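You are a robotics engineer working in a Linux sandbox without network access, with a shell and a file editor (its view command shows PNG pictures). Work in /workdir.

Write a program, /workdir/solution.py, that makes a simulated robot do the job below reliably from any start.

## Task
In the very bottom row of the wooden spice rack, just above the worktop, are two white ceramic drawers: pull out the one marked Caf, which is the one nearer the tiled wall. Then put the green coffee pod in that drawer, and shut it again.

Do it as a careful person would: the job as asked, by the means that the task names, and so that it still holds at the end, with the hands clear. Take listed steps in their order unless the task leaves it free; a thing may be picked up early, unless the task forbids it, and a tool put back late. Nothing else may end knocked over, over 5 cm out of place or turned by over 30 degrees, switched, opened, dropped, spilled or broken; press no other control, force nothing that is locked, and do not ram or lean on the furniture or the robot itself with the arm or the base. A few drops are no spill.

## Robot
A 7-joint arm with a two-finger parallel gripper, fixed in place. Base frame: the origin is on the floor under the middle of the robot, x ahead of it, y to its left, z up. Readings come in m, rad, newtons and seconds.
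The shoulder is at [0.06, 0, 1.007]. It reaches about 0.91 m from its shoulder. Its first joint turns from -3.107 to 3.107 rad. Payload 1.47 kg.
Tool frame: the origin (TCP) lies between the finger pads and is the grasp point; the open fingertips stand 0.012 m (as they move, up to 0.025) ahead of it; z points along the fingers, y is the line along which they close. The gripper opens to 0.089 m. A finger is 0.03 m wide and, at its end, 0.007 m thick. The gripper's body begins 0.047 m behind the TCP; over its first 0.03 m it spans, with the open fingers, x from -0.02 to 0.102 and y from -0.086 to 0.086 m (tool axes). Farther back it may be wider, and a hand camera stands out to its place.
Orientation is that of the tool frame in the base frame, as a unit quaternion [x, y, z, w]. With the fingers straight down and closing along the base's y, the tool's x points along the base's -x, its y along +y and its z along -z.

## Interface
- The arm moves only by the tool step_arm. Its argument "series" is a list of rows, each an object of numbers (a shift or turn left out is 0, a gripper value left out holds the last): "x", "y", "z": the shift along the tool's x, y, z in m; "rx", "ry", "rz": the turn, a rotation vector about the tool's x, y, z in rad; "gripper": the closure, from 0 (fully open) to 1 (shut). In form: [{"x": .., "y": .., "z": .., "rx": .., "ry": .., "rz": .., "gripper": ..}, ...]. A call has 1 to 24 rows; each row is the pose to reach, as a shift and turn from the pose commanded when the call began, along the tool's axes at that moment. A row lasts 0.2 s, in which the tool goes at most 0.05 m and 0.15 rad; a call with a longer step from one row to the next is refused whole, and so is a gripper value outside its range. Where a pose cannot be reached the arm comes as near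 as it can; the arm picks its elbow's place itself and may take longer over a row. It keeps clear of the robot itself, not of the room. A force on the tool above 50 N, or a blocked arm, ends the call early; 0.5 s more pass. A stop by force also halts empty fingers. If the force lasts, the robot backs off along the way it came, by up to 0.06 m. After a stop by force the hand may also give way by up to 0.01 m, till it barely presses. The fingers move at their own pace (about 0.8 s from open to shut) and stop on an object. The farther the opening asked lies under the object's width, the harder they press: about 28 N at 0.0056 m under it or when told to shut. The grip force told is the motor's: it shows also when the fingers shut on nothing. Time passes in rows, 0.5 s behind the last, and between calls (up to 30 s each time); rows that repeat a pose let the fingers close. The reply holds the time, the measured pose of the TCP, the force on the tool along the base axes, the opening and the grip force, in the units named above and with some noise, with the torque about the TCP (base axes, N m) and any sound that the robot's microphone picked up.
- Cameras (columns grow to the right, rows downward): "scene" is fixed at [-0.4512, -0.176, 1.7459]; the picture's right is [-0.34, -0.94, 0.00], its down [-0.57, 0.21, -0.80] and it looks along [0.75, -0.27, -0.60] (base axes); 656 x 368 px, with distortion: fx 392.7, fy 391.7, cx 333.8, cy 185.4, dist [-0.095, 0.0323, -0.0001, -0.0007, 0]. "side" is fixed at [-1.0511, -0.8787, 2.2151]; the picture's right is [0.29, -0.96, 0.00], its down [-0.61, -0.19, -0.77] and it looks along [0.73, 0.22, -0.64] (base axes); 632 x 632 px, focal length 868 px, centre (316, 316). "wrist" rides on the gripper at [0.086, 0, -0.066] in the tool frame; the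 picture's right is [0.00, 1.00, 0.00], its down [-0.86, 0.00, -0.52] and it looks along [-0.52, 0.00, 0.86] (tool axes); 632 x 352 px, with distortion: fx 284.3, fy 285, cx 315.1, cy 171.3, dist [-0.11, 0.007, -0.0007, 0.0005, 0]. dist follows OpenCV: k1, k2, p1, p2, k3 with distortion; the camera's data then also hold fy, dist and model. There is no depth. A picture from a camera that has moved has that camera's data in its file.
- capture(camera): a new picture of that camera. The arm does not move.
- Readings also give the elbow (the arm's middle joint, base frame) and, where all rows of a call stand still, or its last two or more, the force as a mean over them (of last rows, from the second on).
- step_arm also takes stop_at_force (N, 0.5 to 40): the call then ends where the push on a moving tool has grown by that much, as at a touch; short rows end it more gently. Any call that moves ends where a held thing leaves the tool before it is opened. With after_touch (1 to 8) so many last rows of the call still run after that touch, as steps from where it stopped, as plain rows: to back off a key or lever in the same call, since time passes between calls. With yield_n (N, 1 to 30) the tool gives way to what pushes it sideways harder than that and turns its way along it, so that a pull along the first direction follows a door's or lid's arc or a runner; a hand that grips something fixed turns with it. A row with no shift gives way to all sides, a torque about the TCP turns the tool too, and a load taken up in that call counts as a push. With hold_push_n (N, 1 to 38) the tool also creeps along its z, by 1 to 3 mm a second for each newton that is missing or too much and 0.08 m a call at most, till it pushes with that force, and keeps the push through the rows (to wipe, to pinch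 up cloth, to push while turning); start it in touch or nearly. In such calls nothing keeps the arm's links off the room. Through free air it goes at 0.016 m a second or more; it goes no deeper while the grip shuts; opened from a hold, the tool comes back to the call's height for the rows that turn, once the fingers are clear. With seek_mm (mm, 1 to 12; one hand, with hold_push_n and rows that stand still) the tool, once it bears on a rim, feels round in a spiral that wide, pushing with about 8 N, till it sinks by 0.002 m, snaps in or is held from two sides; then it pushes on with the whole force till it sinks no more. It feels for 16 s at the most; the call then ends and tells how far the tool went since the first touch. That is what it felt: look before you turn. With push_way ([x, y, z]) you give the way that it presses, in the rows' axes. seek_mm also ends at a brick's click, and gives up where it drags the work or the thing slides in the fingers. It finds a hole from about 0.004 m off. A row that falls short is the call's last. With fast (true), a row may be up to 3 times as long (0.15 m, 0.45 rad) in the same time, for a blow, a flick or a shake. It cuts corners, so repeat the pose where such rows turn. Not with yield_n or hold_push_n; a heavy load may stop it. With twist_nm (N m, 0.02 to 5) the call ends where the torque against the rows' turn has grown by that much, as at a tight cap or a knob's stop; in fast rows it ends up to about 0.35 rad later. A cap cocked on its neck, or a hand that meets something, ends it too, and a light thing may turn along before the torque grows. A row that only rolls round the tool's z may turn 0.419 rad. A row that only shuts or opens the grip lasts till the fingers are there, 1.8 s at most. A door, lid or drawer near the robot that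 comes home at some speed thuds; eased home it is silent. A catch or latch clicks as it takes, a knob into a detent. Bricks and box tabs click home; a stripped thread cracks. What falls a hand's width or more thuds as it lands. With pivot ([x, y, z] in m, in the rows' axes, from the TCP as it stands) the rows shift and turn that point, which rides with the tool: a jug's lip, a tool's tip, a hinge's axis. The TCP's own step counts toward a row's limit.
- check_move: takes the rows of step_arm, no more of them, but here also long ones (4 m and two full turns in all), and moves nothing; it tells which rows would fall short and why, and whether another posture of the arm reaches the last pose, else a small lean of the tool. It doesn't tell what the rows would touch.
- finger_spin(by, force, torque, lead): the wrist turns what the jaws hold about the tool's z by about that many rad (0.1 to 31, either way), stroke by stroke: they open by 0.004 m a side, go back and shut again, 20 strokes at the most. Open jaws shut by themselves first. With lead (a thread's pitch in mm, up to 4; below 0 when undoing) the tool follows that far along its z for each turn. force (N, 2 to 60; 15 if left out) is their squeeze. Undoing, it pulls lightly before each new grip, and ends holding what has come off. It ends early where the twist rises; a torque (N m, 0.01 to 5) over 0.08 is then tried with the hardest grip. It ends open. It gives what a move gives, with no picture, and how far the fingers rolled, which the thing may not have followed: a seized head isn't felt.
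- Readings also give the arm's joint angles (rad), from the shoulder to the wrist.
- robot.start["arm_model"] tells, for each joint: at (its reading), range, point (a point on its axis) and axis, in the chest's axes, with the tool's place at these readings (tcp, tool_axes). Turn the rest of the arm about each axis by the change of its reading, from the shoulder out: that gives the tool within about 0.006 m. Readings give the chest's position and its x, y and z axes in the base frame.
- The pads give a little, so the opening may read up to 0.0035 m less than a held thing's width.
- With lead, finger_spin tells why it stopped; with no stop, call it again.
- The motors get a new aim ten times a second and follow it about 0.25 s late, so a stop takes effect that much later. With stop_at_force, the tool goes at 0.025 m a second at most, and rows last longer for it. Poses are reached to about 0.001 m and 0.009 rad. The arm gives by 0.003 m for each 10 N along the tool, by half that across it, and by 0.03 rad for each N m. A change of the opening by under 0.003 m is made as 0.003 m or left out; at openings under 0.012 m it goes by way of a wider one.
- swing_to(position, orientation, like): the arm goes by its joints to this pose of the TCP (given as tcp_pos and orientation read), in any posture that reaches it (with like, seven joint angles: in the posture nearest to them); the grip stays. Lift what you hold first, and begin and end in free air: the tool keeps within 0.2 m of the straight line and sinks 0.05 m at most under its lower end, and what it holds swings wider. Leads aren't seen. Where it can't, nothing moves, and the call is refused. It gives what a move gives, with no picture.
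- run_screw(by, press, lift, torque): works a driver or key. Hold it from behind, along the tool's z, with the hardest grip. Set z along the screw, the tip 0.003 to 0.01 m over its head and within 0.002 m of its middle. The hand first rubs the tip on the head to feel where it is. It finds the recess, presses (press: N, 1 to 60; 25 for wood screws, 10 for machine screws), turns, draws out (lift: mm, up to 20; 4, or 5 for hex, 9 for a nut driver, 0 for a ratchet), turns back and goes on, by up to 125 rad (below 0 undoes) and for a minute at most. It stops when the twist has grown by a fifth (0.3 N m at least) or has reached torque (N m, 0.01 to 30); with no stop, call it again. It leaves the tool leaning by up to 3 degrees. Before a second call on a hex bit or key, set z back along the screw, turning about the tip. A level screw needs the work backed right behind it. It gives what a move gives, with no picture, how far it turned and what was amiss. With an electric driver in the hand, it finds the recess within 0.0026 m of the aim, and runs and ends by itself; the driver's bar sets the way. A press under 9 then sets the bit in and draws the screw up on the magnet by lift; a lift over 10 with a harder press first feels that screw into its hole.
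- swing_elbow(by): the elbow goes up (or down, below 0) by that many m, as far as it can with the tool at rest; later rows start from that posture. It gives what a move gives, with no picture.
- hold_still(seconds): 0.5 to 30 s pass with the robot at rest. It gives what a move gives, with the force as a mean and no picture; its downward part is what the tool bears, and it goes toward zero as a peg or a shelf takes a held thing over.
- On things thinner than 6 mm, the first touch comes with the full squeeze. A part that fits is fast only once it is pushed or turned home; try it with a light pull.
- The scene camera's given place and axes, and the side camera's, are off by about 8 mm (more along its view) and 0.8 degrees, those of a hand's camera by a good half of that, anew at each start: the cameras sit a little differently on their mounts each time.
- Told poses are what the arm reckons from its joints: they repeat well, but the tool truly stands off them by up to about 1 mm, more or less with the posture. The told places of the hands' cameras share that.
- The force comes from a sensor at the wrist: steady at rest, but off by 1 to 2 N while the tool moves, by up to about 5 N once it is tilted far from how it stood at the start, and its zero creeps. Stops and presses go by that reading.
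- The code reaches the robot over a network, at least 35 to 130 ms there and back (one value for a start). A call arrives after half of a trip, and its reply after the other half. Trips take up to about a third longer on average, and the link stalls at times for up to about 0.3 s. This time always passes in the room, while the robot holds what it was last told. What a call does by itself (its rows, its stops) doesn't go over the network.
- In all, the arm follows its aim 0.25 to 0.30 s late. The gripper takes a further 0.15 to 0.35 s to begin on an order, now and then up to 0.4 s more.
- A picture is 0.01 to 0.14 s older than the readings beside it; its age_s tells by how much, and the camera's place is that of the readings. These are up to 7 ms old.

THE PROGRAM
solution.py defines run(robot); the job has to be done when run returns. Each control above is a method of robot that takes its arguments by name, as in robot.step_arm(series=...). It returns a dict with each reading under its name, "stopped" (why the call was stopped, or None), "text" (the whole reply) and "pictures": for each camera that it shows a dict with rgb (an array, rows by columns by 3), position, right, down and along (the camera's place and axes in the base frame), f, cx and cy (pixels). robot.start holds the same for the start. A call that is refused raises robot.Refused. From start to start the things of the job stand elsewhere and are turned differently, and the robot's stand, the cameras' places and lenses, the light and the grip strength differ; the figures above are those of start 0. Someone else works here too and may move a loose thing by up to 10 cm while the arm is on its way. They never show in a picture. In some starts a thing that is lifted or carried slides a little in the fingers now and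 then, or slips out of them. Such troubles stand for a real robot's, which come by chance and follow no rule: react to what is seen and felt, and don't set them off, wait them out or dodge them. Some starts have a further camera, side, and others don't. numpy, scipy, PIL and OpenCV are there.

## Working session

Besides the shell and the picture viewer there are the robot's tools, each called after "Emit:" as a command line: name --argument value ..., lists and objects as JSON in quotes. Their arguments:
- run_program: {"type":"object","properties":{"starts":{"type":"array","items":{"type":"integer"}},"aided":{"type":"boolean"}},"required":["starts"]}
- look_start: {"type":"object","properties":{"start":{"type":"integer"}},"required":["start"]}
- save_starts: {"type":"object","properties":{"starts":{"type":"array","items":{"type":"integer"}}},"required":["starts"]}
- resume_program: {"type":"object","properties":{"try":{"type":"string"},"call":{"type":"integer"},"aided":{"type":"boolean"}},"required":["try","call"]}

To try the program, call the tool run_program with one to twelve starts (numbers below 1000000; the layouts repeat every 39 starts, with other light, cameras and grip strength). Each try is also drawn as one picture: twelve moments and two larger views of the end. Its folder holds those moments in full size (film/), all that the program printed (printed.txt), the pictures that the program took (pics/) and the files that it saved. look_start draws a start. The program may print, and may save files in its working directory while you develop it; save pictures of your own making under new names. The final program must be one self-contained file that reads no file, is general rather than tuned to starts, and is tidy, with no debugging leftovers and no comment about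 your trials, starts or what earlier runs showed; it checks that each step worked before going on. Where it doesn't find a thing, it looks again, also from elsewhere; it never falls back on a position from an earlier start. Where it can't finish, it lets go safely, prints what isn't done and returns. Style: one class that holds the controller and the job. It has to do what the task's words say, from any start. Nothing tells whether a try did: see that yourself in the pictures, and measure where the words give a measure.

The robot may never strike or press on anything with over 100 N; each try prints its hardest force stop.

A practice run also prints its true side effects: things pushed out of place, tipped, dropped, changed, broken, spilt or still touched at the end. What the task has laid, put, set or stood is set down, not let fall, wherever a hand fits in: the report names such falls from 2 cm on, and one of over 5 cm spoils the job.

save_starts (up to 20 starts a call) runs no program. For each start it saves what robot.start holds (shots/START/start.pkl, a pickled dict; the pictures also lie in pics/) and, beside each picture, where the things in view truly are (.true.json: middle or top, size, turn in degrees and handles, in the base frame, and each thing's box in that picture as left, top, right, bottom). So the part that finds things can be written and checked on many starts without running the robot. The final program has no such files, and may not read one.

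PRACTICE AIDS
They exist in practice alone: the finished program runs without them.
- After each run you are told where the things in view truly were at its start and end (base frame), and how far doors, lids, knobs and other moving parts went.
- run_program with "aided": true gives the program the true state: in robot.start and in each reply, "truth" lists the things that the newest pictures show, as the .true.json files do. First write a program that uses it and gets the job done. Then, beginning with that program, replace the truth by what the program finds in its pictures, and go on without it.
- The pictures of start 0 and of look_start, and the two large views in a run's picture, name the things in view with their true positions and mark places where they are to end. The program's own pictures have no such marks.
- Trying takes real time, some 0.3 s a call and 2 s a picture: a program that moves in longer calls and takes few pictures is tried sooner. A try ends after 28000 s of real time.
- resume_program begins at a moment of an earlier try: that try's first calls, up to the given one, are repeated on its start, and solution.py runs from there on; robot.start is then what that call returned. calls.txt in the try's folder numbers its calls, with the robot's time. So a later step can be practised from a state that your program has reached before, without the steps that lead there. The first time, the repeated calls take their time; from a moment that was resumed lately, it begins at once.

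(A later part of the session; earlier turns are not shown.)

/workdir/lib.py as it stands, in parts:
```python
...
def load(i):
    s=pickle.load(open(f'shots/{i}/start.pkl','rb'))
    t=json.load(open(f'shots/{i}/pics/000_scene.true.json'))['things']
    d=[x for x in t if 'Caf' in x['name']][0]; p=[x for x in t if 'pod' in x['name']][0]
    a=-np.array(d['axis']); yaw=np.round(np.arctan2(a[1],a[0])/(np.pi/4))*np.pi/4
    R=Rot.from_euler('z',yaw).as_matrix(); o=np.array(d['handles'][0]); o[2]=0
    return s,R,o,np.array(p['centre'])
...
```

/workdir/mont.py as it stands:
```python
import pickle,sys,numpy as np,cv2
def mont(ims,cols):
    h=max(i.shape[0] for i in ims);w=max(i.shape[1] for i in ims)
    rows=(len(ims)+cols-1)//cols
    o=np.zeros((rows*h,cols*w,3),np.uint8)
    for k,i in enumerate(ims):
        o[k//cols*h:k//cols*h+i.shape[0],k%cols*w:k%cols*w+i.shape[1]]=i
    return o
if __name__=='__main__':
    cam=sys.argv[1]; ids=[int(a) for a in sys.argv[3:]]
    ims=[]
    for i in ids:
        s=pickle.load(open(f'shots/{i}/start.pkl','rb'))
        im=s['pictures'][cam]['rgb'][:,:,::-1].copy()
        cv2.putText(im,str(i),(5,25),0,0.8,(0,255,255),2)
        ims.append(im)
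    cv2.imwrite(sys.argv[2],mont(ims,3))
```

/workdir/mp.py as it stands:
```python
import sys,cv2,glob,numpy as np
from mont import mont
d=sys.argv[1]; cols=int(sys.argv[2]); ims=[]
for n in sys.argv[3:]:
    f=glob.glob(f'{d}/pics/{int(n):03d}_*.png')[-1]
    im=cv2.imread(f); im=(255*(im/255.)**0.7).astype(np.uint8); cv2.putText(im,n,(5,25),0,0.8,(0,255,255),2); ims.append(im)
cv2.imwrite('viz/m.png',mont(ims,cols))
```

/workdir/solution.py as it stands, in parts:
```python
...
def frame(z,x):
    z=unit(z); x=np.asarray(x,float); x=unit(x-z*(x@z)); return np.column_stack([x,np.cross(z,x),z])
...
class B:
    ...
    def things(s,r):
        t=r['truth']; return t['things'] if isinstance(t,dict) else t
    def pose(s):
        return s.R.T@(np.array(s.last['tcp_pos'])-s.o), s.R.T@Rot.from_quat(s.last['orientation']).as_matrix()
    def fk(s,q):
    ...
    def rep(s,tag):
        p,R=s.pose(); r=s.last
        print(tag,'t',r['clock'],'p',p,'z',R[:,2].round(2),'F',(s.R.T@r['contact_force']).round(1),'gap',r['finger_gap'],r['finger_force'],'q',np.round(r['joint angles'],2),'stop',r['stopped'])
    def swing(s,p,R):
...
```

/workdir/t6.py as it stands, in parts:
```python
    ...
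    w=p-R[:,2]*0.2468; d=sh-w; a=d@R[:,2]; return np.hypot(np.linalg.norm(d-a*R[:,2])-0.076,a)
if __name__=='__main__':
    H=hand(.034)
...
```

```bash
cd /workdir; cat > main.py <<'E'
"""Open the spice rack's Café drawer, put the green coffee pod in it and shut it.

The job is planned in the rack's frame, which the cameras find at each start: its origin
is on the floor under the knob of the shut Café drawer, x points into the rack, y away
from the tiled wall and z up. A pose is a pair (position, rotation matrix) in that frame.
"""
import cv2
import numpy as np
from scipy.optimize import least_squares, minimize
from scipy.spatial.transform import Rotation

UP = np.array([0.0, 0.0, 1.0])

# The furniture's dimensions (m).
WORKTOP_Z = 0.92
WORKTOP_AREA = ((-0.72, -0.2), (0.12, 0.42))
KNOB_Z = 1.065
FACE_X = 0.024
CAFE_FACE = (-0.0755, 0.0755, 1.032, 1.131)     # y from, y to, z from, z to
TEA_FACE = (0.0835, 0.2345, 1.032, 1.131)
DRAWER_FLOOR_Z = 1.035
DRAWER_TRAVEL = 0.085
DRAWER_MOUTH_X = -0.018                         # middle of the open drawer's free mouth
FIXTURES = (
    ((-2.0, -0.3, 0.0), (0.14, 0.43, WORKTOP_Z)),   # worktop and its cupboards
    ((0.135, -0.3, 0.0), (0.9, 0.47, 2.4)),         # oven tower with its handles
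    ((0.02, -0.095, 1.02), (0.14, 0.252, 2.4)),     # spice rack
    ((-0.01, 0.149, 1.055), (0.02, 0.169, 1.075)),  # the other bottom drawer's knob
    ((-0.01, -0.06, 1.38), (0.02, 0.22, 2.4)),      # the upper drawers' knobs
    ((-2.0, -0.6, 0.0), (0.14, -0.27, 2.4)),        # tiled wall
    ((-2.0, -0.3, 1.24), (0.14, -0.085, 2.4)),      # wall shelf
    ((-2.0, -0.3, 0.9), (-0.16, -0.12, 1.3)),       # bottles along the wall
    ((-2.0, -0.3, 0.9), (-0.33, -0.055, 1.07)),     # crocks along the wall
)

# The pod and the hand (m).
POD_HEIGHT = 0.024
POD_RIM_RADIUS = 0.02
POD_TOP_RADIUS = 0.0155
POD_GAPS = (0.02, 0.046)        # openings at which the fingers can be holding the pod
KNOB_GAPS = (0.006, 0.022)
FULL_GAP = 0.089
PICK_GAP = 0.06
FINGER_REACH = 0.0245           # from the TCP to the tips of nearly shut fingers
FINGER_HALF_WIDTH = 0.015
WRIST_BACK = 0.2468             # from the TCP back to the sixth joint ...
WRIST_ASIDE = 0.076             # ... which lies this far off the tool's axis
ARM_LENGTH = 0.644              # usable distance from the shoulder to the sixth joint


class CoffeePodJob:
    """The arm's controller, the camera work and the job."""

    def __init__(self, robot):
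        self.robot = robot
        self.state = start = robot.start
        model = start["arm_model"]
        chest, chest_axes = np.array(start["chest position"]), np.array(start["chest axes"]).T
        self.joint_zero = np.array(model["at"])
        self.joint_range = np.array(model["range"])
        self.joint_points = np.array(model["point"]) @ chest_axes.T + chest
        self.joint_axes = np.array([self.unit(chest_axes @ a) for a in model["axis"]])
        self.tool_zero = (chest_axes @ model["tcp"] + chest, Rotation.from_matrix(
            chest_axes @ np.array(model["tool_axes"]).T).as_matrix())
        self.rack = np.zeros(3)     # the rack frame's x, y and yaw in the base frame
        self.mount = np.zeros(6)    # shift and turn of the wrist camera from its told place
        self.aim = None             # the pose last commanded, if the arm got there
        self.travel = 0.0           # how far the drawer stands open
        self.holding = False
        self.pod_inside = False

    # ---------------------------------------------------------------- geometry

    @staticmethod
    def unit(vector):
        return np.asarray(vector, float) / np.linalg.norm(vector)

    @staticmethod
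    def turn(rotation_vector):
        return cv2.Rodrigues(np.asarray(rotation_vector, float))[0]

    @staticmethod
    def turn_vector(matrix):
        return Rotation.from_matrix(matrix).as_rotvec()

    @staticmethod
    def heading(degrees):
        return np.array([np.cos(np.radians(degrees)), np.sin(np.radians(degrees)), 0.0])

    def facing(self, fingers, camera_side):
        """The tool's rotation with the fingers and the wrist camera in these directions."""
        z = self.unit(fingers)
        x = self.unit(camera_side - z * np.dot(camera_side, z))
        return np.column_stack([x, np.cross(z, x), z])

    def leaning(self, to_wall, to_rack):
        """Fingers down, but pointing by these degrees to the tiled wall and to the rack."""
        slopes = np.tan(np.radians([to_rack, -to_wall]))
        return self.facing([*slopes, -1.0], self.heading(180))

    def rack_frame(self, rack=None):
        x, y, yaw = self.rack if rack is None else rack
        return np.array([x, y, 0.0]), self.turn(UP * yaw)

    def blend(self, first, second, part):
        rotation = first[1] @ self.turn(self.turn_vector(first[1].T @ second[1]) * part)
        return first[0] + (second[0] - first[0]) * part, rotation

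    def pose(self):
        origin, axes = self.rack_frame()
        return ((self.state["tcp_pos"] - origin) @ axes,
                axes.T @ Rotation.from_quat(self.state["orientation"]).as_matrix())

    def joints(self):
        return np.array(self.state["joint angles"])

    def gap(self):
        return self.state["finger_gap"]

    # -------------------------------------------------------------- kinematics

    def forward(self, joints):
        """The tool's pose, and a point and the axis of each joint."""
        origin, axes = self.rack_frame()
        rotation, shift = axes.T, -origin @ axes
        points, directions = [], []
        for point, axis, angle in zip(self.joint_points, self.joint_axes, joints - self.joint_zero):
            points.append(rotation @ point + shift)
            directions.append(rotation @ axis)
            rotation = rotation @ self.turn(axis * angle)
            shift = points[-1] - rotation @ point
        pose = rotation @ self.tool_zero[0] + shift, rotation @ self.tool_zero[1]
        return pose, np.array(points), np.array(directions)

    def inverse(self, pose, joints, elbow_steps=0):
        """Joints for a pose by least motion, as the arm does it, or None if out of reach.

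        During the first elbow_steps the elbow is also drawn up over the arm.
        """
        low, high = self.joint_range.T
        for step in range(elbow_steps + 25):
            (position, rotation), points, axes = self.forward(joints)
            error = np.r_[pose[0] - position, 0.3 * self.turn_vector(pose[1] @ rotation.T)]
            if step >= elbow_steps and np.linalg.norm(error) < 2e-4:
                return joints
            jacobian = np.vstack([np.cross(axes, position - points).T, 0.3 * axes.T])
            inverse = jacobian.T @ np.linalg.inv(jacobian @ jacobian.T + 1e-4 * np.eye(6))
            change = inverse @ error
            if step < elbow_steps:
                change -= 0.6 * joints[2] * (np.eye(7) - inverse @ jacobian)[2]
            joints = np.clip(joints + change / max(1.0, np.abs(change).max() / 0.3),
                             low + 0.08, high - 0.08)
        return None

    def within_reach(self, pose, spare=0.0):
        shoulder = self.forward(self.joint_zero)[1][1]
        axis = pose[1][:, 2]
        way = shoulder - pose[0] + WRIST_BACK * axis
        along = way @ axis
        aside = np.linalg.norm(way - along * axis) - WRIST_ASIDE
        return np.hypot(along, aside) <= ARM_LENGTH - spare

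    def posture(self, path):
        """Elbow-up joints for path's first pose from which the links stay clear along it."""
        origin, axes = self.rack_frame()
        position, rotation = path[0]
        way = origin + axes @ (position - WRIST_BACK * rotation[:, 2]) - self.joint_points[1]
        for wrist in ((0.0, 1.0, 1.5), (2.0, 0.9, -0.8), (0.0, 1.0, -1.5), (2.0, 0.9, -2.3)):
            seed = np.array([np.arctan2(way[1], way[0]), 0.2, 0.0, 1.5, *wrist])
            first = self.inverse(path[0], seed, elbow_steps=25)
            if first is not None and first[5] > 0.25 and self.can_follow(first, path):
                return first
        return None

    def can_follow(self, joints, path):
        for first, second in zip(path, path[1:]):
            for part in (0.25, 0.5, 0.75, 1.0):
                joints = self.inverse(self.blend(first, second, part), joints)
                if joints is None or self.clearance(*self.arm_balls(joints)) < 0.0:
                    return False
        return True

    # --------------------------------------------------------------- clearance

    def hand_balls(self, pose, gap):
        """Centres and radii of balls that fill out the hand."""
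        half = gap / 2
        tip = FINGER_REACH - 0.055 + np.sqrt(0.055 ** 2 - (half - 0.009) ** 2)
        side = [(x, half + 0.0035, tip - 0.004, 0.004) for x in (-0.011, 0.011)]
        side += [(x, half + 0.007, tip - back, 0.008) for x in (-0.008, 0.008)
                 for back in (0.018, 0.038)]
        side += [(0, half + 0.025, tip - 0.057, 0.009), (0, half + 0.042, tip - 0.072, 0.009),
                 (0, 0.03, -0.068, 0.025), (0, 0.024, -0.1, 0.03), (0, 0.015, -0.13, 0.037)]
        balls = np.array(side + [(x, -y, z, r) for x, y, z, r in side] + [
            (0, 0, -0.165, 0.042), (0, 0, -0.205, 0.044), (0, 0, -0.25, 0.05),
            (0.06, 0, -0.1, 0.012), (0.09, 0, -0.075, 0.023)])
        return pose[0] + balls[:, :3] @ pose[1].T, balls[:, 3]

    def arm_balls(self, joints):
        """Centres and radii of balls that fill out the arm from the elbow to the wrist."""
        _, points, axes = self.forward(joints)
        elbow, wrist = points[3], points[5]
        bend = wrist - axes[4] * ((wrist - elbow) @ axes[4])
        centres = [elbow, *np.linspace(bend, wrist, 6)]
        return np.array(centres), np.array([0.09, 0.07, 0.07, 0.07, 0.07, 0.07, 0.065])

    def clearance(self, centres, radii, travel=None):
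        """The least distance from these balls to the furniture and the drawer."""
        travel = self.travel if travel is None else travel
        low_y, high_y, low_z, high_z = CAFE_FACE
        boxes = np.array(FIXTURES + (
            ((FACE_X - travel, low_y, low_z), (0.1, high_y, high_z)),
            ((-0.009 - travel, -0.009, KNOB_Z - 0.009), (0.1, 0.009, KNOB_Z + 0.009))))
        outside = np.maximum(boxes[:, 0] - centres[:, None], centres[:, None] - boxes[:, 1])
        return (np.linalg.norm(np.maximum(outside, 0), axis=2) - radii[:, None]).min()

    def swing_clearance(self, postures):
        least = np.inf
        for first, second in zip(postures, postures[1:]):
            count = int(np.abs(second - first).max() / 0.05) + 2
            for joints in np.linspace(first, second, count):
                hand = self.hand_balls(self.forward(joints)[0], self.gap())
                least = min(least, self.clearance(*hand), self.clearance(*self.arm_balls(joints)))
        return least

    # ------------------------------------------------------------------ motion

    def glide(self, *path, step=0.02, touch=None):
        """Go in straight lines through the poses; False if the arm was stopped on the way.

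        With touch, the move ends at a contact of that many newtons.
        """
        poses = [self.aim or self.pose()]
        for goal in path:
            first = poses[-1]
            angle = np.linalg.norm(self.turn_vector(first[1].T @ goal[1]))
            count = int(max(np.linalg.norm(goal[0] - first[0]) / step, angle / (5 * step))) + 1
            poses += [self.blend(first, goal, (i + 1) / count) for i in range(count)]
        options = {} if touch is None else {"stop_at_force": touch}
        for begin in range(0, len(poses) - 1, 24):
            (position, rotation), *chunk = poses[begin:begin + 25]
            rows = [dict(zip(("x", "y", "z", "rx", "ry", "rz"), np.r_[
                (p - position) @ rotation, self.turn_vector(rotation.T @ r)].tolist()))
                for p, r in chunk]
            self.state = self.robot.step_arm(series=rows, **options)
            self.aim = chunk[-1]
            if self.state["stopped"] or np.linalg.norm(self.pose()[0] - self.aim[0]) > 0.006:
                self.aim = None
                return False
        return True

    def shift(self, by, **options):
        position, rotation = self.aim or self.pose()
        return self.glide((position + by, rotation), **options)

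    def grip(self, gap):
        closure = float(np.clip(1.0 - gap / FULL_GAP, 0.0, 1.0))
        self.state = self.robot.step_arm(series=[{"gripper": closure}])
        if self.state["stopped"]:
            self.aim = None

    def rest_pose(self):
        return np.array([-0.24, 0.2, 1.2]), self.leaning(20, 0)

    def swing_route(self, goal):
        """Postures by which the arm gets to goal clear of the room, or None."""
        start = self.joints()
        wanted = min(0.03, self.swing_clearance([start, start]) - 0.004,
                     self.swing_clearance([goal, goal]) - 0.004)
        if self.swing_clearance([start, goal]) >= wanted:
            return [start, goal]

        def drawn_back(joints):
            position, rotation = self.forward(joints)[0]
            return self.inverse((position + (-0.05, 0.07, 0.05), rotation), joints)

        out, back, rest = drawn_back(start), drawn_back(goal), self.posture([self.rest_pose()])
        routes = [[start, *via, goal] for via in (
            [out], [back], [out, back], [rest], [out, rest], [rest, back], [out, rest, back])
            if all(joints is not None for joints in via)]
        clearances = [min(self.swing_clearance(route), wanted) for route in routes]
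        if routes and max(clearances) >= min(wanted, 0.01):
            return routes[int(np.argmax(clearances))]
        return None

    def swing(self, *path):
        """Go by the joints to path's first pose, in a posture that can follow the rest."""
        goal = self.posture(path)
        route = None if goal is None else self.swing_route(goal)
        if route is None:
            return False
        origin, axes = self.rack_frame()
        self.aim = None
        for first, second in zip(route, route[1:]):
            count = int(np.abs(second - first).max() / 1.0) + 1
            for joints in np.linspace(first, second, count + 1)[1:]:
                position, rotation = self.forward(joints)[0]
                try:
                    self.state = self.robot.swing_to(
                        position=(origin + axes @ position).tolist(),
                        orientation=Rotation.from_matrix(axes @ rotation).as_quat().tolist(),
                        like=joints.tolist())
                except self.robot.Refused:
                    return False
                if self.state["stopped"]:
                    return False
        self.aim = position, rotation
        return True

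#VISION#

    # -------------------------------------------------------------- the drawer

    def knob_pose(self, travel, back=0.0):
        """The grip on the knob: level, fingers over and under it, slanted to be in reach."""
        fingers = self.heading(-30)
        knob = np.array([-travel, 0.0, KNOB_Z])
        return knob - (0.012 + back) * fingers, self.facing(fingers, self.heading(-120))

    def slide_drawer(self, goal):
        """Take the knob and ease the drawer against its stop at that travel."""
        for _ in range(4):
            self.grip(FULL_GAP)
            if not self.swing(self.knob_pose(self.travel, 0.06), self.knob_pose(self.travel),
                              self.knob_pose(goal), self.knob_pose(goal, 0.06)):
                raise RuntimeError("the arm finds no way to the drawer's knob")
            self.measure_travel()
            if abs(self.travel - goal) < 0.003:
                return
            self.grip(0.04)
            self.glide(self.knob_pose(self.travel, 0.03))
            self.glide(self.knob_pose(self.travel), step=0.005, touch=6)
            self.grip(0.0)
            if KNOB_GAPS[0] < self.gap() < KNOB_GAPS[1]:
                beyond = goal + np.copysign(0.006, goal - self.travel)
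                start = self.pose()[0]
                self.glide(self.knob_pose(beyond), step=0.005, touch=10)
                self.travel = np.clip(self.travel + start[0] - self.pose()[0][0], 0, DRAWER_TRAVEL)
            self.grip(0.04)
            self.glide(self.knob_pose(self.travel, 0.06))
            self.grip(FULL_GAP)
            self.measure_travel()
            if abs(self.travel - goal) < 0.003:
                return
        raise RuntimeError("the drawer does not slide to its stop")

    # ----------------------------------------------------------------- the pod

    def grasp_path(self, pod, yaw, tilt):
        """The poses over and at the pod, with the fingers closing level."""
        sin, cos = np.sin(np.radians(tilt)), np.cos(np.radians(tilt))
        rotation = self.facing(sin * self.heading(yaw) - cos * UP, self.heading(yaw))
        height = 0.004 + FINGER_REACH * cos + FINGER_HALF_WIDTH * abs(sin)
        position = np.r_[pod, WORKTOP_Z + 0.017] - rotation[:, 2] * (height - 0.017) / cos
        return (position - 0.08 * rotation[:, 2], rotation), (position, rotation)

    def plan_grasp(self, pod, travel, most_tilt, clutter=None):
        """The most upright grasp that is clear of the furniture and of loose things."""
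        choices = []
        for tilt in range(-20, most_tilt + 1, 10):
            for yaw in range(0, 360, 15):
                path = self.grasp_path(pod, yaw, tilt)
                if not self.within_reach(path[0], 0.006):
                    continue
                balls = [self.hand_balls(self.blend(*path, part), PICK_GAP) for part in (0, 0.5, 1)]
                centres, radii = (np.concatenate(column) for column in zip(*balls))
                aloft = centres[:, 2] > WORKTOP_Z + 0.035
                room = self.clearance(centres[aloft], radii[aloft], travel)
                if room < 0.008:
                    continue
                cost = abs(tilt) / 10 + abs(yaw - 200) / 180 + max(0.0, 0.025 - room) * 100
                if clutter is not None:
                    under = centres[~aloft, :2]
                    near = np.linalg.norm(clutter[:, None] - under, axis=2).min(axis=1)
                    cost += min(4.0, np.sum(np.maximum(0.0, 1 - near / 0.016)) / 3)
                choices.append((cost, yaw, tilt))
        for _, yaw, tilt in sorted(choices)[:12]:
            if self.posture(self.grasp_path(pod, yaw, tilt)) is not None:
                return yaw, tilt
        return None

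    def holds_pod(self):
        self.holding = self.holding and POD_GAPS[0] < self.gap() < POD_GAPS[1]
        return self.holding

    def pick(self, pod, most_tilt):
        """Take the pod, following it if it has moved. Gives the grasp's angles, or None."""
        self.grip(PICK_GAP)
        clutter, grasp = None, None
        for _ in range(6):
            planned = self.plan_grasp(pod, self.travel, most_tilt, clutter)
            if planned is None:
                return None
            over, at = self.grasp_path(pod, *planned)
            if planned == grasp and np.linalg.norm(over[0] - self.pose()[0]) < 0.012:
                break
            grasp = planned
            if not self.swing(over, at):
                return None
            pod, clutter = self.inspect_pod()
            if pod is None:
                return None
        else:
            return None
        self.glide(over, self.blend(over, at, 0.55))
        if self.glide(at, step=0.005, touch=5) and self.pod_between_fingers(pod):
            self.grip(0.0)
            self.holding = True
        if not self.holds_pod():
            self.grip(PICK_GAP)
        self.glide(over, step=0.012)
        return grasp if self.holds_pod() else None

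    def release(self):
        self.grip(self.gap() + 0.012)
        self.holding = False

    def set_aside(self, grasp):
        """Set the held pod down on the open worktop, where an upright hand can take it."""
        over, at = self.grasp_path(np.array([-0.22, 0.22]), *grasp)
        if self.swing(over, at) and self.holds_pod():
            self.glide(self.blend(over, at, 0.6))
            self.glide(self.blend(over, at, 1.04), step=0.004, touch=3)
            self.release()
            self.glide(over)

    def drawer_path(self):
        """Poses from over the open drawer down to its floor, as upright as reach allows.

        The hand only fits in with its knuckles along the drawer's width, and the pod at the
        far end leaves room for it to lean back over the near wall.
        """
        places = ((0.05, 1.2), (0.0, 1.178), (-0.02, 1.162), (-0.027, 1.135), (-0.029, 1.11),
                  (-0.029, 1.09), (-0.029, 1.075), (-0.029, 1.06))
        paths = []
        for to_rack in (12, 16, 20):
            path, tilt = [], 0
            for y, z in places:
                x = DRAWER_MOUTH_X + np.tan(np.radians(to_rack)) * (1.14 - z)
                for tilt in range(28, 60):
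                    pose = np.array([x, y, z]), self.leaning(tilt, to_rack)
                    if self.within_reach(pose):
                        break
                path.append(pose)
            paths.append((tilt + 0.4 * to_rack, to_rack, path))
        return min(paths)[2]

    def put_in_drawer(self):
        """Lower the held pod into the open drawer, let go and draw the hand out."""
        path = self.drawer_path()
        if not self.swing(*path) or not self.holds_pod():
            return
        self.glide(*path[1:], step=0.005, touch=4)
        height = self.pose()[0][2]
        if self.holds_pod() and height < DRAWER_FLOOR_Z + 0.07:
            self.release()
        self.glide(*[pose for pose in path[:0:-1] if pose[0][2] > height + 0.008], path[0],
                   step=0.008, touch=15)

    # ----------------------------------------------------------------- the job

    def bring_pod(self):
        """Open the drawer and get the pod into it, whatever happens to the pod meanwhile."""
        for _ in range(10):
            pod = self.find_pod()
            if self.plan_grasp(pod, DRAWER_TRAVEL, 20) is None:
                if self.travel > 0.01:
                    self.slide_drawer(0.0)
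                    pod = self.find_pod()
                grasp = self.pick(pod, 40)
                if grasp:
                    self.set_aside(grasp)
            elif self.travel < DRAWER_TRAVEL - 0.003:
                self.slide_drawer(DRAWER_TRAVEL)
            elif self.pick(pod, 20):
                self.put_in_drawer()
                self.pod_inside = not self.holding and self.pod_in_drawer()
                if self.pod_inside:
                    return
        raise RuntimeError("the pod could not be brought to the drawer")

    def run(self):
        self.find_rack()
        self.survey_rack()
        self.bring_pod()
        self.slide_drawer(0.0)
        self.swing(self.rest_pose())


def run(robot):
    CoffeePodJob(robot).run()
E
cat > dev_log.py <<'E'


# ---- dev logging
np.set_printoptions(precision=4,suppress=True,linewidth=200)
def _wrap(name):
    f=getattr(CoffeePodJob,name)
    def g(self,*a,**k):
        r=f(self,*a,**k); p,R=self.pose(); s=self.state
        F=np.array(s['contact_force'])@self.rack_frame()[1]
        extra=[l for l in s['text'].split('\n') if not any(l.startswith(x) for x in ('clock','tcp_pos','orient','contact_f','ft_tor','finger_','joint','elbow','chest','stops so'))]
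        print(f"{name} t={s['clock']} p={p} z={R[:,2].round(2)} F={F.round(1)} gap={s['finger_gap']} q={np.round(s['joint angles'],1)} ->{r}",' | '.join(e[:70] for e in extra))
        return r
    setattr(CoffeePodJob,name,g)
for _n in ('glide','swing','grip'): _wrap(_n)
def _wrap2(name):
    f=getattr(CoffeePodJob,name,None)
    if f is None: return
    def g(self,*a,**k):
        r=f(self,*a,**k); print('##',name,(r[0] if name=='inspect_pod' else r),'travel %.4f'%self.travel); return r
    setattr(CoffeePodJob,name,g)
for _n in ('plan_grasp','find_pod','inspect_pod','measure_travel','pod_in_drawer','pod_between_fingers','pick'): _wrap2(_n)
E
cat > vis_truth.py <<'E'
    def look(self, camera="wrist"):
        self.state = self.robot.hold_still(seconds=0.5)
        r = self.robot.capture(camera=camera)
        self.things = r["truth"]
        return r

    def thing(self, key):
        t = [x for x in self.things if key in x["name"] and ("now" in x or key == "pod")]
        return t[0] if t else None

    def find_rack(self):
        self.things = self.robot.start["truth"]
        d = self.thing("Caf"); a = -np.array(d["axis"])
        self.rack = np.array([*d["handles"][0][:2], np.round(np.arctan2(a[1], a[0]) / (np.pi / 4)) * np.pi / 4])

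    def survey_rack(self):
        views = ((np.array([-0.14, 0.08, 1.2]), self.leaning(35, 30)),
                 (np.array([-0.11, 0.13, 1.16]), self.facing(self.heading(-35) - 0.1 * UP, UP)),
                 self.knob_pose(0, 0.1))
        for v in views:
            if self.swing(v):
                self.look()

    def measure_travel(self):
        self.look()
        self.travel = self.thing("Caf")["now"]

    def true_pod(self):
        o, A = self.rack_frame(); t = self.thing("pod")
        if t is None: return None
        print("   true pod", (t["centre"] - o) @ A, t["tilt"])
        return ((t["centre"] - o) @ A)

    def find_pod(self):
        self.look("scene")
        return self.true_pod()[:2]

    def inspect_pod(self):
        self.look()
        p = self.true_pod()
        return (None if p is None else p[:2]), None

    def pod_between_fingers(self, pod):
        self.look()
        p = self.true_pod()
        return p is not None and np.linalg.norm(p[:2] - pod) < 0.01

    def pod_in_drawer(self):
        self.grip(PICK_GAP)
        self.look(); self.look("side")
        self.swing((np.array([-0.04, 0.09, 1.26]), self.leaning(38, 0)))
        self.look()
        p = self.true_pod()
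        return p is not None and p[2] > 1.03
E
cat > build.py <<'E'
import sys
vis=sys.argv[1]; src=open('main.py').read().replace('#VISION#\n',open(vis).read())
for extra in sys.argv[2:]: src+=open(extra).read()
open('solution.py','w').write(src)
E
python3 build.py vis_truth.py dev_log.py
cat > fake.py <<'E'
"""Kinematic stand-in for the robot, to check the planning offline."""
from lib import *
import importlib.util,sys,time
def module(path='solution.py'):
    sp=importlib.util.spec_from_file_location('sol',path); m=importlib.util.module_from_spec(sp); sp.loader.exec_module(m); return m
class Fake:
    class Refused(Exception): pass
    def __init__(s,i,m,pod=None):
        s.start,s.R,s.o,s.pod=load(i)
        if pod is not None: s.pod=s.o+s.R@np.r_[pod,.932]
        s.j=m.CoffeePodJob(s); s.q=np.array(s.start['joint angles']); s.gap=.089; s.trav=0; s.held=None; s.m=m
        s.k=m.CoffeePodJob(s); s.k.rack=np.r_[s.o[:2],np.arctan2(s.R[1,0],s.R[0,0])]
        s.start['truth']=s.truth(); s.minel=9; s.log=[]
    def truth(s):
        return [dict(name='Caf',handles=[list(s.o+[0,0,1.065])],axis=list(-s.R[:,0]),now=s.trav),dict(name='pod',centre=s.pod.copy(),tilt=0)]
    def rd(s,stop=None):
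        (p,R),P,_=s.j.forward(s.q); s.minel=min(s.minel,P[3][2])
        return {'tcp_pos':list(p),'orientation':list(Rot.from_matrix(R).as_quat()),'joint angles':list(s.q),'finger_gap':s.gap,'stopped':stop,'text':'','clock':0,'contact_force':[0,0,0],'truth':s.truth()}
    def hold_still(s,seconds): return s.rd()
    def capture(s,camera): return s.rd()
    def swing_to(s,position,orientation,like):
        p0=s.j.forward(s.q)[0][0]; s.q=np.array(like)
        if s.held=='pod': s.pod+=np.array(position)-p0
        return s.rd()
    def step_arm(s,series,**k):
        p0,R0=s.j.forward(s.q)[0]
        for r in series:
            if 'gripper' in r:
                s.gap=.089*(1-r['gripper']); s.held=None
                if s.gap<.01:
                    if np.linalg.norm(p0-s.pod)<.035: s.held='pod'; s.gap=.033
                    elif abs(p0[2]-1.065)<.005: s.held='knob'; s.gap=.015
                continue
            pa=s.j.forward(s.q)[0][0]
            q=s.j.inverse((p0+R0@[r['x'],r['y'],r['z']],R0@Rot.from_rotvec([r['rx'],r['ry'],r['rz']]).as_matrix()),s.q)
            if q is None: s.log.append('short'); return s.rd('short')
            s.q=q; d=s.j.forward(q)[0][0]-pa
            if s.held=='pod': s.pod+=d
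            if s.held=='knob': s.trav=float(np.clip(s.trav-d@s.R[:,0],0,.085))
        return s.rd()
if __name__=='__main__':
    import io,contextlib
    m=module()
    for i in map(int,sys.argv[1:]):
        f=Fake(i,m); b=io.StringIO(); t=time.time(); err=None
        with contextlib.redirect_stdout(b):
            try: m.run(f)
            except Exception as e: err=repr(e)
        out=b.getvalue()
        if len(sys.argv)==2: print(out)
        print(i,err,'elbow %.2f'%f.minel,f.log,'fails',out.count('->False'),[l[14:-14] for l in out.split('\n') if l.startswith('## plan')],'%.1fs'%(time.time()-t))
E
python3 fake.py $(seq 0 29)
```

```text
0 None elbow 1.15 [] fails 0 ['(195, 0)', '(195, 0)', '(195, 0)', '(195, 0)'] 0.4s
1 None elbow 1.24 [] fails 0 ['(195, 0)', '(195, 0)', '(195, 0)', '(195, 0)'] 0.7s
2 None elbow 1.18 [] fails 0 ['(195, 0)', '(195, 0)', '(195, 0)', '(195, 0)'] 0.4s
3 None elbow 1.24 [] fails 0 ['(195, 0)', '(195, 0)', '(195, 0)', '(195, 0)'] 0.7s
4 None elbow 1.22 [] fails 0 ['(195, 0)', '(195, 0)', '(195, 0)', '(195, 0)'] 0.4s
5 None elbow 1.24 [] fails 0 ['(195, 0)', '(195, 0)', '(195, 0)', '(195, 0)'] 0.7s
6 None elbow 1.22 [] fails 0 ['(195, 0)', '(195, 0)', '(195, 0)', '(195, 0)'] 0.6s
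7 None elbow 1.24 [] fails 0 ['(195, 0)', '(195, 0)', '(195, 0)', '(195, 0)'] 0.5s
8 None elbow 1.18 [] fails 0 ['(150, -20)', '(150, -20)', '(150, -20)', '(150, -20)'] 0.5s
9 None elbow 1.22 [] fails 0 ['(195, 0)', '(195, 0)', '(195, 0)', '(195, 0)'] 0.4s
10 None elbow 1.24 [] fails 0 ['(195, 0)', '(195, 0)', '(195, 0)', '(195, 0)'] 0.5s
11 None elbow 1.24 [] fails 0 ['(195, 0)', '(195, 0)', '(195, 0)', '(195, 0)'] 0.7s
12 None elbow 1.16 [] fails 0 ['(195, 0)', '(195, 0)', '(195, 0)', '(195, 0)'] 0.7s
13 None elbow 1.24 [] fails 0 ['(195, 0)', '(195, 0)', '(195, 0)', '(195, 0)'] 0.7s
14 None elbow 1.15 [] fails 0 ['(195, 0)', '(195, 0)', '(195, 0)', '(195, 0)'] 0.6s
15 None elbow 1.22 [] fails 0 ['(180, 0)', '(180, 0)', '(180, 0)', '(180, 0)'] 0.6s
16 None elbow 1.24 [] fails 0 ['(195, 0)', '(195, 0)', '(195, 0)', '(195, 0)'] 0.7s
17 None elbow 1.16 [] fails 0 ['(195, 0)', '(195, 0)', '(195, 0)', '(195, 0)'] 0.4s
18 None elbow 1.22 [] fails 0 ['(195, 0)', '(195, 0)', '(195, 0)', '(195, 0)'] 0.6s
19 None elbow 1.24 [] fails 0 ['(195, 0)', '(195, 0)', '(195, 0)', '(195, 0)'] 0.6s
20 None elbow 1.24 [] fails 0 ['(195, 0)', '(195, 0)', '(195, 0)', '(195, 0)'] 0.6s
21 None elbow 1.18 [] fails 0 ['(150, -20)', '(150, -20)', '(150, -20)', '(150, -20)'] 0.5s
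22 None elbow 1.24 [] fails 0 ['(195, 0)', '(195, 0)', '(195, 0)', '(195, 0)'] 0.6s
23 None elbow 1.24 [] fails 0 ['(195, 0)', '(195, 0)', '(195, 0)', '(195, 0)'] 0.7s
24 None elbow 1.14 [] fails 1 ['(195, 0)', '(195, 0)', '(195, 0)', '(195, 0)'] 0.8s
25 None elbow 1.19 [] fails 0 ['(195, 0)', '(195, 0)', '(195, 0)', '(195, 0)'] 0.8s
26 None elbow 1.22 [] fails 0 ['(195, 0)', '(195, 0)', '(195, 0)', '(195, 0)'] 0.6s
27 None elbow 1.22 [] fails 0 ['(195, 0)', '(195, 0)', '(195, 0)', '(195, 0)'] 0.6s
28 None elbow 1.24 [] fails 0 ['(195, 0)', '(195, 0)', '(195, 0)', '(195, 0)'] 0.5s
29 None elbow 1.20 [] fails 0 ['None', '(180, -10)', '(180, -10)', '(195, 0)', '(195, 0)', '(195, 0)', '(195, 0)'] 0.9s
```

Emit:
run_program --starts '[0]' --aided true

```text
start 0: the program crashed; ended at 89 s after 60 calls; force stops 1, the hardest at 50 N; side effects: spice drawer is still touched; picture: runs/006_start0/film.png
truly, at the start (base frame, m): ceramic drawer marked Caf middle [0.349, -0.75, 1.069], slid to 0.0 (shut 0.0, open 0.085); coffee pod middle [-0.012, -0.592, 0.932], turned -90.0 degrees; microwave timer dial middle [0.514, -0.371, 1.351], turned to -0.0 degrees (shut 0.0, open 300.0); microwave power dial middle [0.514, -0.371, 1.466], turned to 180.0 degrees (shut 0.0, open 180.0); oven temperature dial middle [0.538, -0.349, 1.129], turned to 0.0 degrees (shut 0.0, open 260.0); ceramic drawer marked Cumin middle [0.348, -0.551, 1.413], slid to 0.0 (shut 0.0, open 0.085); spice jar middle [0.325, -0.545, 1.182], turned -94.0 degrees; spice jar middle [0.377, -0.543, 1.182], turned -93.0 degrees
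truly, at the end (base frame, m): ceramic drawer marked Caf middle [0.264, -0.75, 1.069], slid to 0.085 (shut 0.0, open 0.085); spice jar middle [0.324, -0.671, 1.182], turned -95.0 degrees; ceramic drawer marked Th middle [0.349, -0.591, 1.069], slid to 0.0 (shut 0.0, open 0.085); spice jar middle [0.328, -0.735, 1.182], turned -101.0 degrees; spice jar middle [0.328, -0.606, 1.182], turned -95.0 degrees; spice jar middle [0.378, -0.671, 1.182], turned -98.0 degrees; spice jar middle [0.329, -0.794, 1.182], turned -103.0 degrees; spice jar middle [0.325, -0.545, 1.182], turned -94.0 degrees; spice jar middle [0.377, -0.61, 1.182], turned -77.0 degrees; spice jar middle [0.38, -0.732, 1.182], turned -93.0 degrees; spice jar middle [0.376, -0.797, 1.182], turned -80.0 degrees; spice jar middle [0.377, -0.543, 1.182], turned -93.0 degrees; dishwasher tablet middle [0.002, -0.76, 0.928], turned 172.0 degrees; dishwasher tablet middle [-0.043, -0.78, 0.928], turned -169.0 degrees; green bottle middle [0.03, -0.95, 1.095], turned -172.0 degrees; ceramic drawer marked Sauge middle [0.348, -0.63, 1.413], slid to 0.0 (shut 0.0, open 0.085)
truly, parts that move: ceramic drawer marked Caf slides from 0 (shut) to 85 (open) mm: 0 at the start, 0 to 85 on the way, 85 at the end; microwave timer dial turns from 0 (shut) to 300 (open) degrees: -0 at the start, -0 to -0 on the way, -0 at the end; microwave power dial turns from 0 (shut) to 180 (open) degrees: 180 at the start, 180 to 180 on the way, 180 at the end; oven temperature dial turns from 0 (shut) to 260 (open) degrees: 0 at the start, 0 to 0 on the way, 0 at the end; ceramic drawer marked Cumin slides from 0 (shut) to 85 (open) mm: 0 at the start, 0 to 0 on the way, -0 at the end; ceramic drawer marked Sauge slides from 0 (shut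) to 85 (open) mm: 0 at the start, 0 to 0 on the way, 0 at the end; ceramic drawer marked Th slides from 0 (shut) to 85 (open) mm: 0 at the start, 0 to 0 on the way, 0 at the end; ceramic drawer marked Sel slides from 0 (shut) to 85 (open) mm: 0 at the start, 0 to 0 on the way, 0 at the end
gers True travel 0.0850
grip t=55.7 p=[-0.284   0.1583  0.9482] z=[-0. -0. -1.] F=[ 0.1  0.2 -0.2] gap=0.0332 q=[-1.6  0.4 -0.1  1.5  0.   1.2  1.2] ->None mean force: [0.04, 0.07, -0.2]
glide t=57.8 p=[-0.2839  0.1583  1.0285] z=[-0.  0. -1.] F=[0.  0.3 0. ] gap=0.0332 q=[-1.6  0.4 -0.1  1.3  0.   1.4  1.2] ->True 
## pick (195, 0) travel 0.0850
swing t=59.6 p=[-0.0301  0.0504  1.2001] z=[ 0.18 -0.49 -0.85] F=[-0.8  1.4  1.9] gap=0.0332 q=[-1.3  0.6 -0.1  0.7  0.1  1.3  1.7] ->True 
glide t=68.8 p=[-0.0054 -0.0288  1.0813] z=[ 0.18 -0.55 -0.81] F=[-0.5  1.6  2.2] gap=0.0332 q=[-1.3  0.9 -0.1  0.6  0.1  1.   1.7] ->False stopped in row 15: the force on the tool changed by as much as was ask
grip t=70.1 p=[-0.0054 -0.0288  1.0814] z=[ 0.17 -0.55 -0.82] F=[-0.9  1.4  2.4] gap=0.0448 q=[-1.3  0.9 -0.1  0.6  0.1  1.   1.7] ->None mean force: [-0.85, 1.51, 2.35]
glide t=77.4 p=[-0.0311  0.0501  1.1997] z=[ 0.18 -0.49 -0.85] F=[-0.5  1.2  1.7] gap=0.0448 q=[-1.3  0.6 -0.1  0.7  0.2  1.3  1.7] ->True 
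grip t=78.6 p=[-0.0311  0.0502  1.2001] z=[ 0.18 -0.49 -0.85] F=[-0.4  1.6  1.7] gap=0.0597 q=[-1.3  0.6 -0.1  0.7  0.2  1.3  1.7] ->None mean force: [-0.6, 1.48, 1.69]
swing t=82.6 p=[-0.0407  0.0849  1.255 ] z=[ 0.02 -0.61 -0.79] F=[-0.6  0.6  1.7] gap=0.0597 q=[-1.2  0.4 -0.1  0.9 -0.1  1.2  1.9] ->False the wrist leant on something, up to 22 N | stopped: the arm was blocked; the commanded pose is now the measured o
   true pod [ 0.005 -0.042  1.047] 0
## pod_in_drawer True travel 0.0850
grip t=85.3 p=[-0.0415  0.0852  1.2554] z=[ 0.02 -0.61 -0.79] F=[-1.3  1.5  2.5] gap=0.0888 q=[-1.2  0.4 -0.1  1.  -0.1  1.2  1.9] ->None mean force: [-1.22, 1.38, 2.54]
swing t=89.1 p=[-0.0462  0.0779  1.0786] z=[ 0.82 -0.21 -0.52] F=[0.3 2.1 0.9] gap=0.0888 q=[-1.6  0.5 -0.   1.3  1.1  1.3  0.3] ->False stopped: the force on the tool passed its limit at 50 N (the readings 
Traceback (most recent call last):
  File "solution.py", line 544, in run
    CoffeePodJob(robot).run()
    ~~~~~~~~~~~~~~~~~~~~~~~^^
  File "solution.py", line 539, in run
    self.slide_drawer(0.0)
    ~~~~~~~~~~~~~~~~~^^^^^
  File "solution.py", line 379, in slide_drawer
    raise RuntimeError("the arm finds no way to the drawer's knob")
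RuntimeError: the arm finds no way to the drawer's knob
```

```bash
cd /workdir; head -32 runs/006_start0/printed.txt | cut -c1-190; cat runs/006_start0/calls.txt | tail -14 | tr '\n' ';'; ls runs/006_start0/film | tr '\n' ' '; ls runs/006_start0/pics/*.png | xargs -n1 basename | tr '\n' ' '
```

```text
swing t=4.6 p=[-0.1393  0.0803  1.2   ] z=[ 0.43 -0.52 -0.74] F=[-1.   1.7  1.9] gap=0.0888 q=[-1.6  0.3 -0.   1.3  0.6  1.   1.2] ->True 
swing t=13.2 p=[-0.1102  0.1299  1.1594] z=[ 0.82 -0.57 -0.1 ] F=[-1.7  3.6  2. ] gap=0.0888 q=[-1.7  0.1  0.   1.9  1.7  1.1 -2. ] ->True 
swing t=17.7 p=[-0.0968  0.0557  1.0648] z=[ 0.86 -0.5   0.  ] F=[-1.9  3.5  1.4] gap=0.0888 q=[-1.7  0.5 -0.   1.6  1.8  1.2 -0.6] ->True 
   true pod [-0.284  0.158  0.932] 0
## find_pod [-0.284  0.158] travel 0.0000
## plan_grasp (195, 0) travel 0.0000
grip t=21.2 p=[-0.0969  0.0559  1.065 ] z=[ 0.86 -0.5   0.  ] F=[-2.1  3.5  1.4] gap=0.0888 q=[-1.7  0.5 -0.   1.6  1.8  1.2 -0.6] ->None mean force: [-1.99, 3.52, 1.44]
swing t=22.3 p=[-0.0623  0.0359  1.0651] z=[ 0.87 -0.5   0.  ] F=[-1.9  3.4  1.7] gap=0.0888 q=[-1.6  0.6  0.   1.5  1.8  1.2 -0.6] ->True 
## measure_travel None travel 0.0000
grip t=25.5 p=[-0.0625  0.0359  1.0653] z=[ 0.87 -0.5  -0.  ] F=[-1.8  3.2  1.9] gap=0.04 q=[-1.6  0.6  0.   1.5  1.8  1.2 -0.6] ->None mean force: [-2.13, 3.38, 1.82]
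glide t=26.6 p=[-0.0364  0.0206  1.0651] z=[ 0.87 -0.5  -0.  ] F=[-1.9  3.7  1.8] gap=0.04 q=[-1.6  0.6  0.   1.5  1.8  1.1 -0.6] ->True 
glide t=28.7 p=[-0.0106  0.0059  1.0651] z=[ 0.87 -0.5  -0.  ] F=[-1.7  3.7  1.7] gap=0.04 q=[-1.6  0.7  0.   1.4  1.8  1.1 -0.6] ->True 
grip t=30.2 p=[-0.0106  0.0059  1.0657] z=[ 0.87 -0.5  -0.  ] F=[-2.1  3.3  3.5] gap=0.0173 q=[-1.6  0.7  0.   1.4  1.8  1.1 -0.6] ->None mean force: [-1.88, 3.51, 2.37]
glide t=34.7 p=[-0.0953  0.0059  1.0656] z=[ 0.87 -0.5  -0.  ] F=[4.7 0.3 3.6] gap=0.0173 q=[-1.7  0.7 -0.   1.4  1.8  1.2 -0.5] ->False 
grip t=37.0 p=[-0.0953  0.0059  1.0656] z=[ 0.87 -0.5  -0.  ] F=[-2.1  3.5  1.8] gap=0.0397 q=[-1.7  0.7 -0.   1.4  1.8  1.2 -0.5] ->None mean force: [-1.63, 3.53, 2.04]
glide t=38.5 p=[-0.1541  0.0367  1.064 ] z=[ 0.86 -0.5   0.  ] F=[-1.7  3.6  1.6] gap=0.0397 q=[-1.8  0.6 -0.1  1.5  1.8  1.3 -0.6] ->False 
grip t=40.1 p=[-0.1532  0.0365  1.0649] z=[ 0.86 -0.5   0.  ] F=[-1.3  3.5  1.7] gap=0.0888 q=[-1.8  0.6 -0.1  1.5  1.8  1.3 -0.6] ->None mean force: [-1.52, 3.41, 1.54]
## measure_travel None travel 0.0850
   true pod [-0.284  0.158  0.932] 0
## find_pod [-0.284  0.158] travel 0.0850
## plan_grasp (195, 0) travel 0.0850
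grip t=44.0 p=[-0.1532  0.0365  1.0648] z=[ 0.86 -0.5   0.  ] F=[-1.4  3.3  1.6] gap=0.0599 q=[-1.8  0.6 -0.1  1.5  1.8  1.3 -0.6] ->None mean force: [-1.39, 3.3, 1.6]
## plan_grasp (195, 0) travel 0.0850
swing t=47.7 p=[-0.2842  0.1582  1.0278] z=[-0.  0. -1.] F=[-0.1  0.1 -0.5] gap=0.0599 q=[-1.7  0.4 -0.1  1.3  0.   1.4  1.2] ->True 
   true pod [-0.284  0.158  0.932] 0
## inspect_pod [-0.284  0.158] travel 0.0850
## plan_grasp (195, 0) travel 0.0850
glide t=50.7 p=[-0.2841  0.1587  0.9841] z=[-0.  0. -1.] F=[ 0.   0.2 -0.1] gap=0.0599 q=[-1.6  0.4 -0.1  1.4  0.   1.3  1.2] ->True 
glide t=53.0 p=[-0.284   0.1582  0.948 ] z=[-0.  0. -1.] F=[ 0.1  0.1 -0.2] gap=0.0599 q=[-1.6  0.4 -0.1  1.5  0.   1.2  1.2] ->True 
   true pod [-0.284  0.158  0.932] 0
## pod_between_fingers True travel 0.0850
grip t=55.7 p=[-0.284   0.1583  0.9482] z=[-0. -0. -1.] F=[ 0.1  0.2 -0.2] gap=0.0332 q=[-1.6  0.4 -0.1  1.5  0.   1.2  1.2] ->None mean force: [0.04, 0.07, -0.2]
47 68.8 s step_arm;48 70.1 s step_arm;49 77.4 s step_arm;50 78.6 s step_arm;51 79.8 s hold_still;52 79.9 s capture;53 81.0 s hold_still;54 81.2 s capture;55 82.6 s swing_to;56 83.7 s hold_still;57 83.9 s capture;58 85.3 s step_arm;59 87.2 s swing_to;60 89.1 s swing_to;00_0s.png 01_6s.png 02_18s.png 03_20s.png 04_35s.png 05_40s.png 06_48s.png 07_53s.png 08_65s.png 09_77s.png 10_89s.png 11_89s.png 000_scene.png 000_side.png 000_wrist.png 006_wrist.png 013_wrist.png 018_wrist.png 020_scene.png 024_wrist.png 037_wrist.png 039_scene.png 045_wrist.png 050_wrist.png 063_wrist.png 065_side.png 069_wrist.png 
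```

View /workdir/runs/006_start0/film.png

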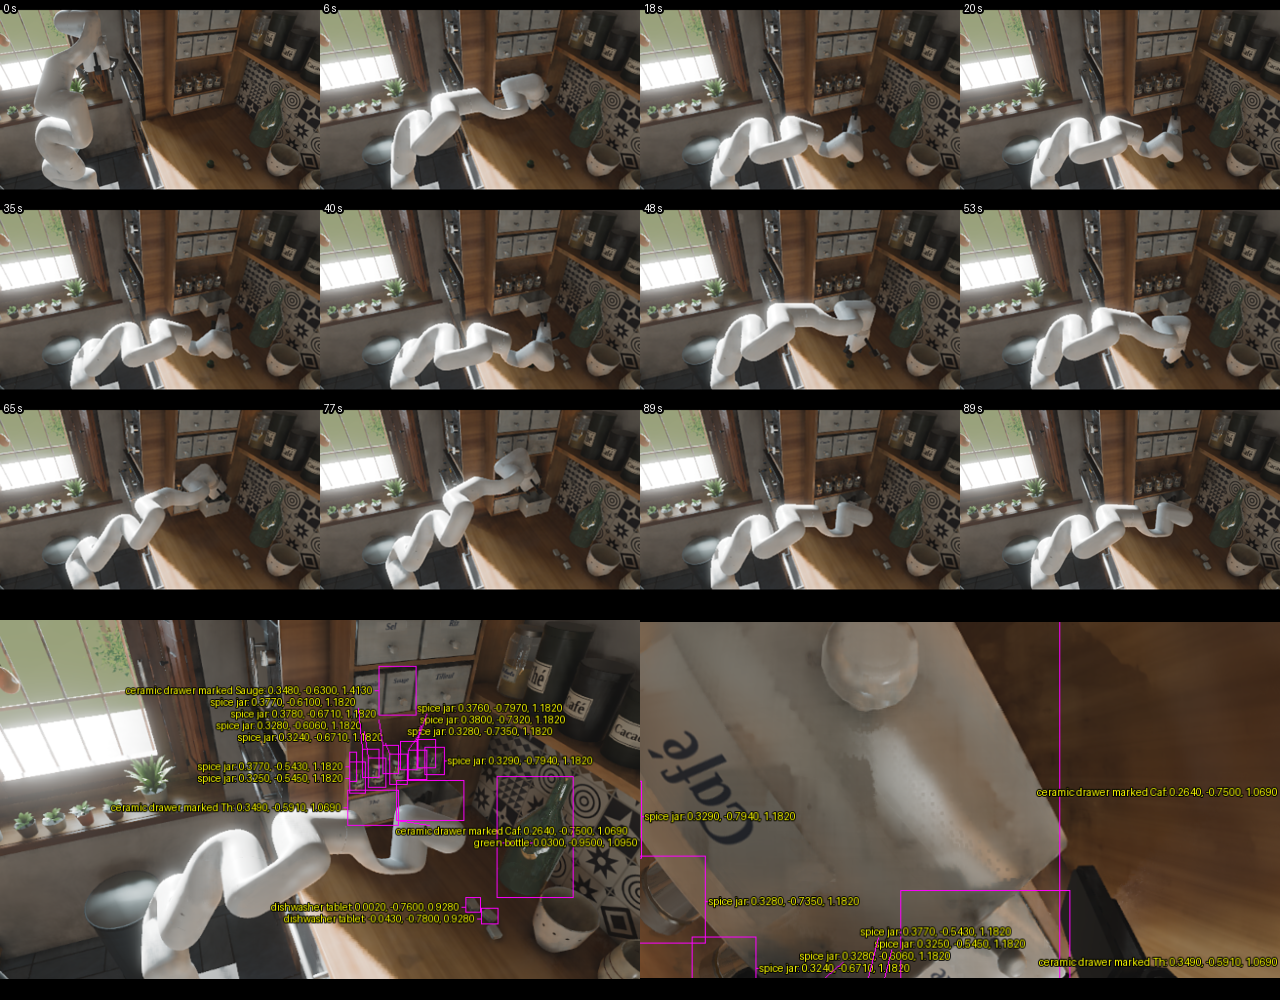

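```bash
cd /workdir; python3 mp.py runs/006_start0 3 6 13 18 37 63 69; sed -n 43,47p runs/006_start0/calls.txt; cat > dev_probe.py <<'E'

def run(robot):
    import pickle
    if 'arm_model' not in robot.start: print('no model'); return
    j=CoffeePodJob(robot); j.rack=np.array([0.272,-0.75,0]); j.travel=.085; j.holding=True
    print(j.pose()[0], j.joints())
    path=j.drawer_path(); j.glide(*path[1:5],step=0.005,touch=4)
    def ft():
        s=robot.hold_still(seconds=0.6); j.state=s; return np.array(s['contact_force']),np.array(s['ft_torque'])
    for al,be,y,dx in ((34,12,-.029,0),(34,12,-.034,0),(34,12,-.022,0),(34,12,-.029,-.005),(34,12,-.029,.005),(36,12,-.029,0),(32.5,12,-.029,0)):
        R=j.leaning(al,be); P=lambda z:(np.array([DRAWER_MOUTH_X+dx+np.tan(np.radians(be))*(1.14-z),y,z]),R)
        j.glide(P(1.098),step=0.005,touch=6); f0,t0=ft()
        j.glide(P(1.06),step=0.003,touch=4); z=j.pose()[0]
        j.shift(np.array([0,0,-.004])); f,t=ft(); f-=f0; t-=t0
        print('PROBE',al,be,y,dx,'stop',z,'then',j.pose()[0],'F',f.round(1),'T',t,'line',np.cross(f,t)/(f@f))
        j.aim=None; j.shift(np.array([0,0,.012]))
E
python3 build.py vis_truth.py dev_probe.py
```

```text
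43 55.7 s step_arm
44 57.8 s step_arm
45 59.6 s swing_to
46 65.1 s step_arm
47 68.8 s step_arm
```

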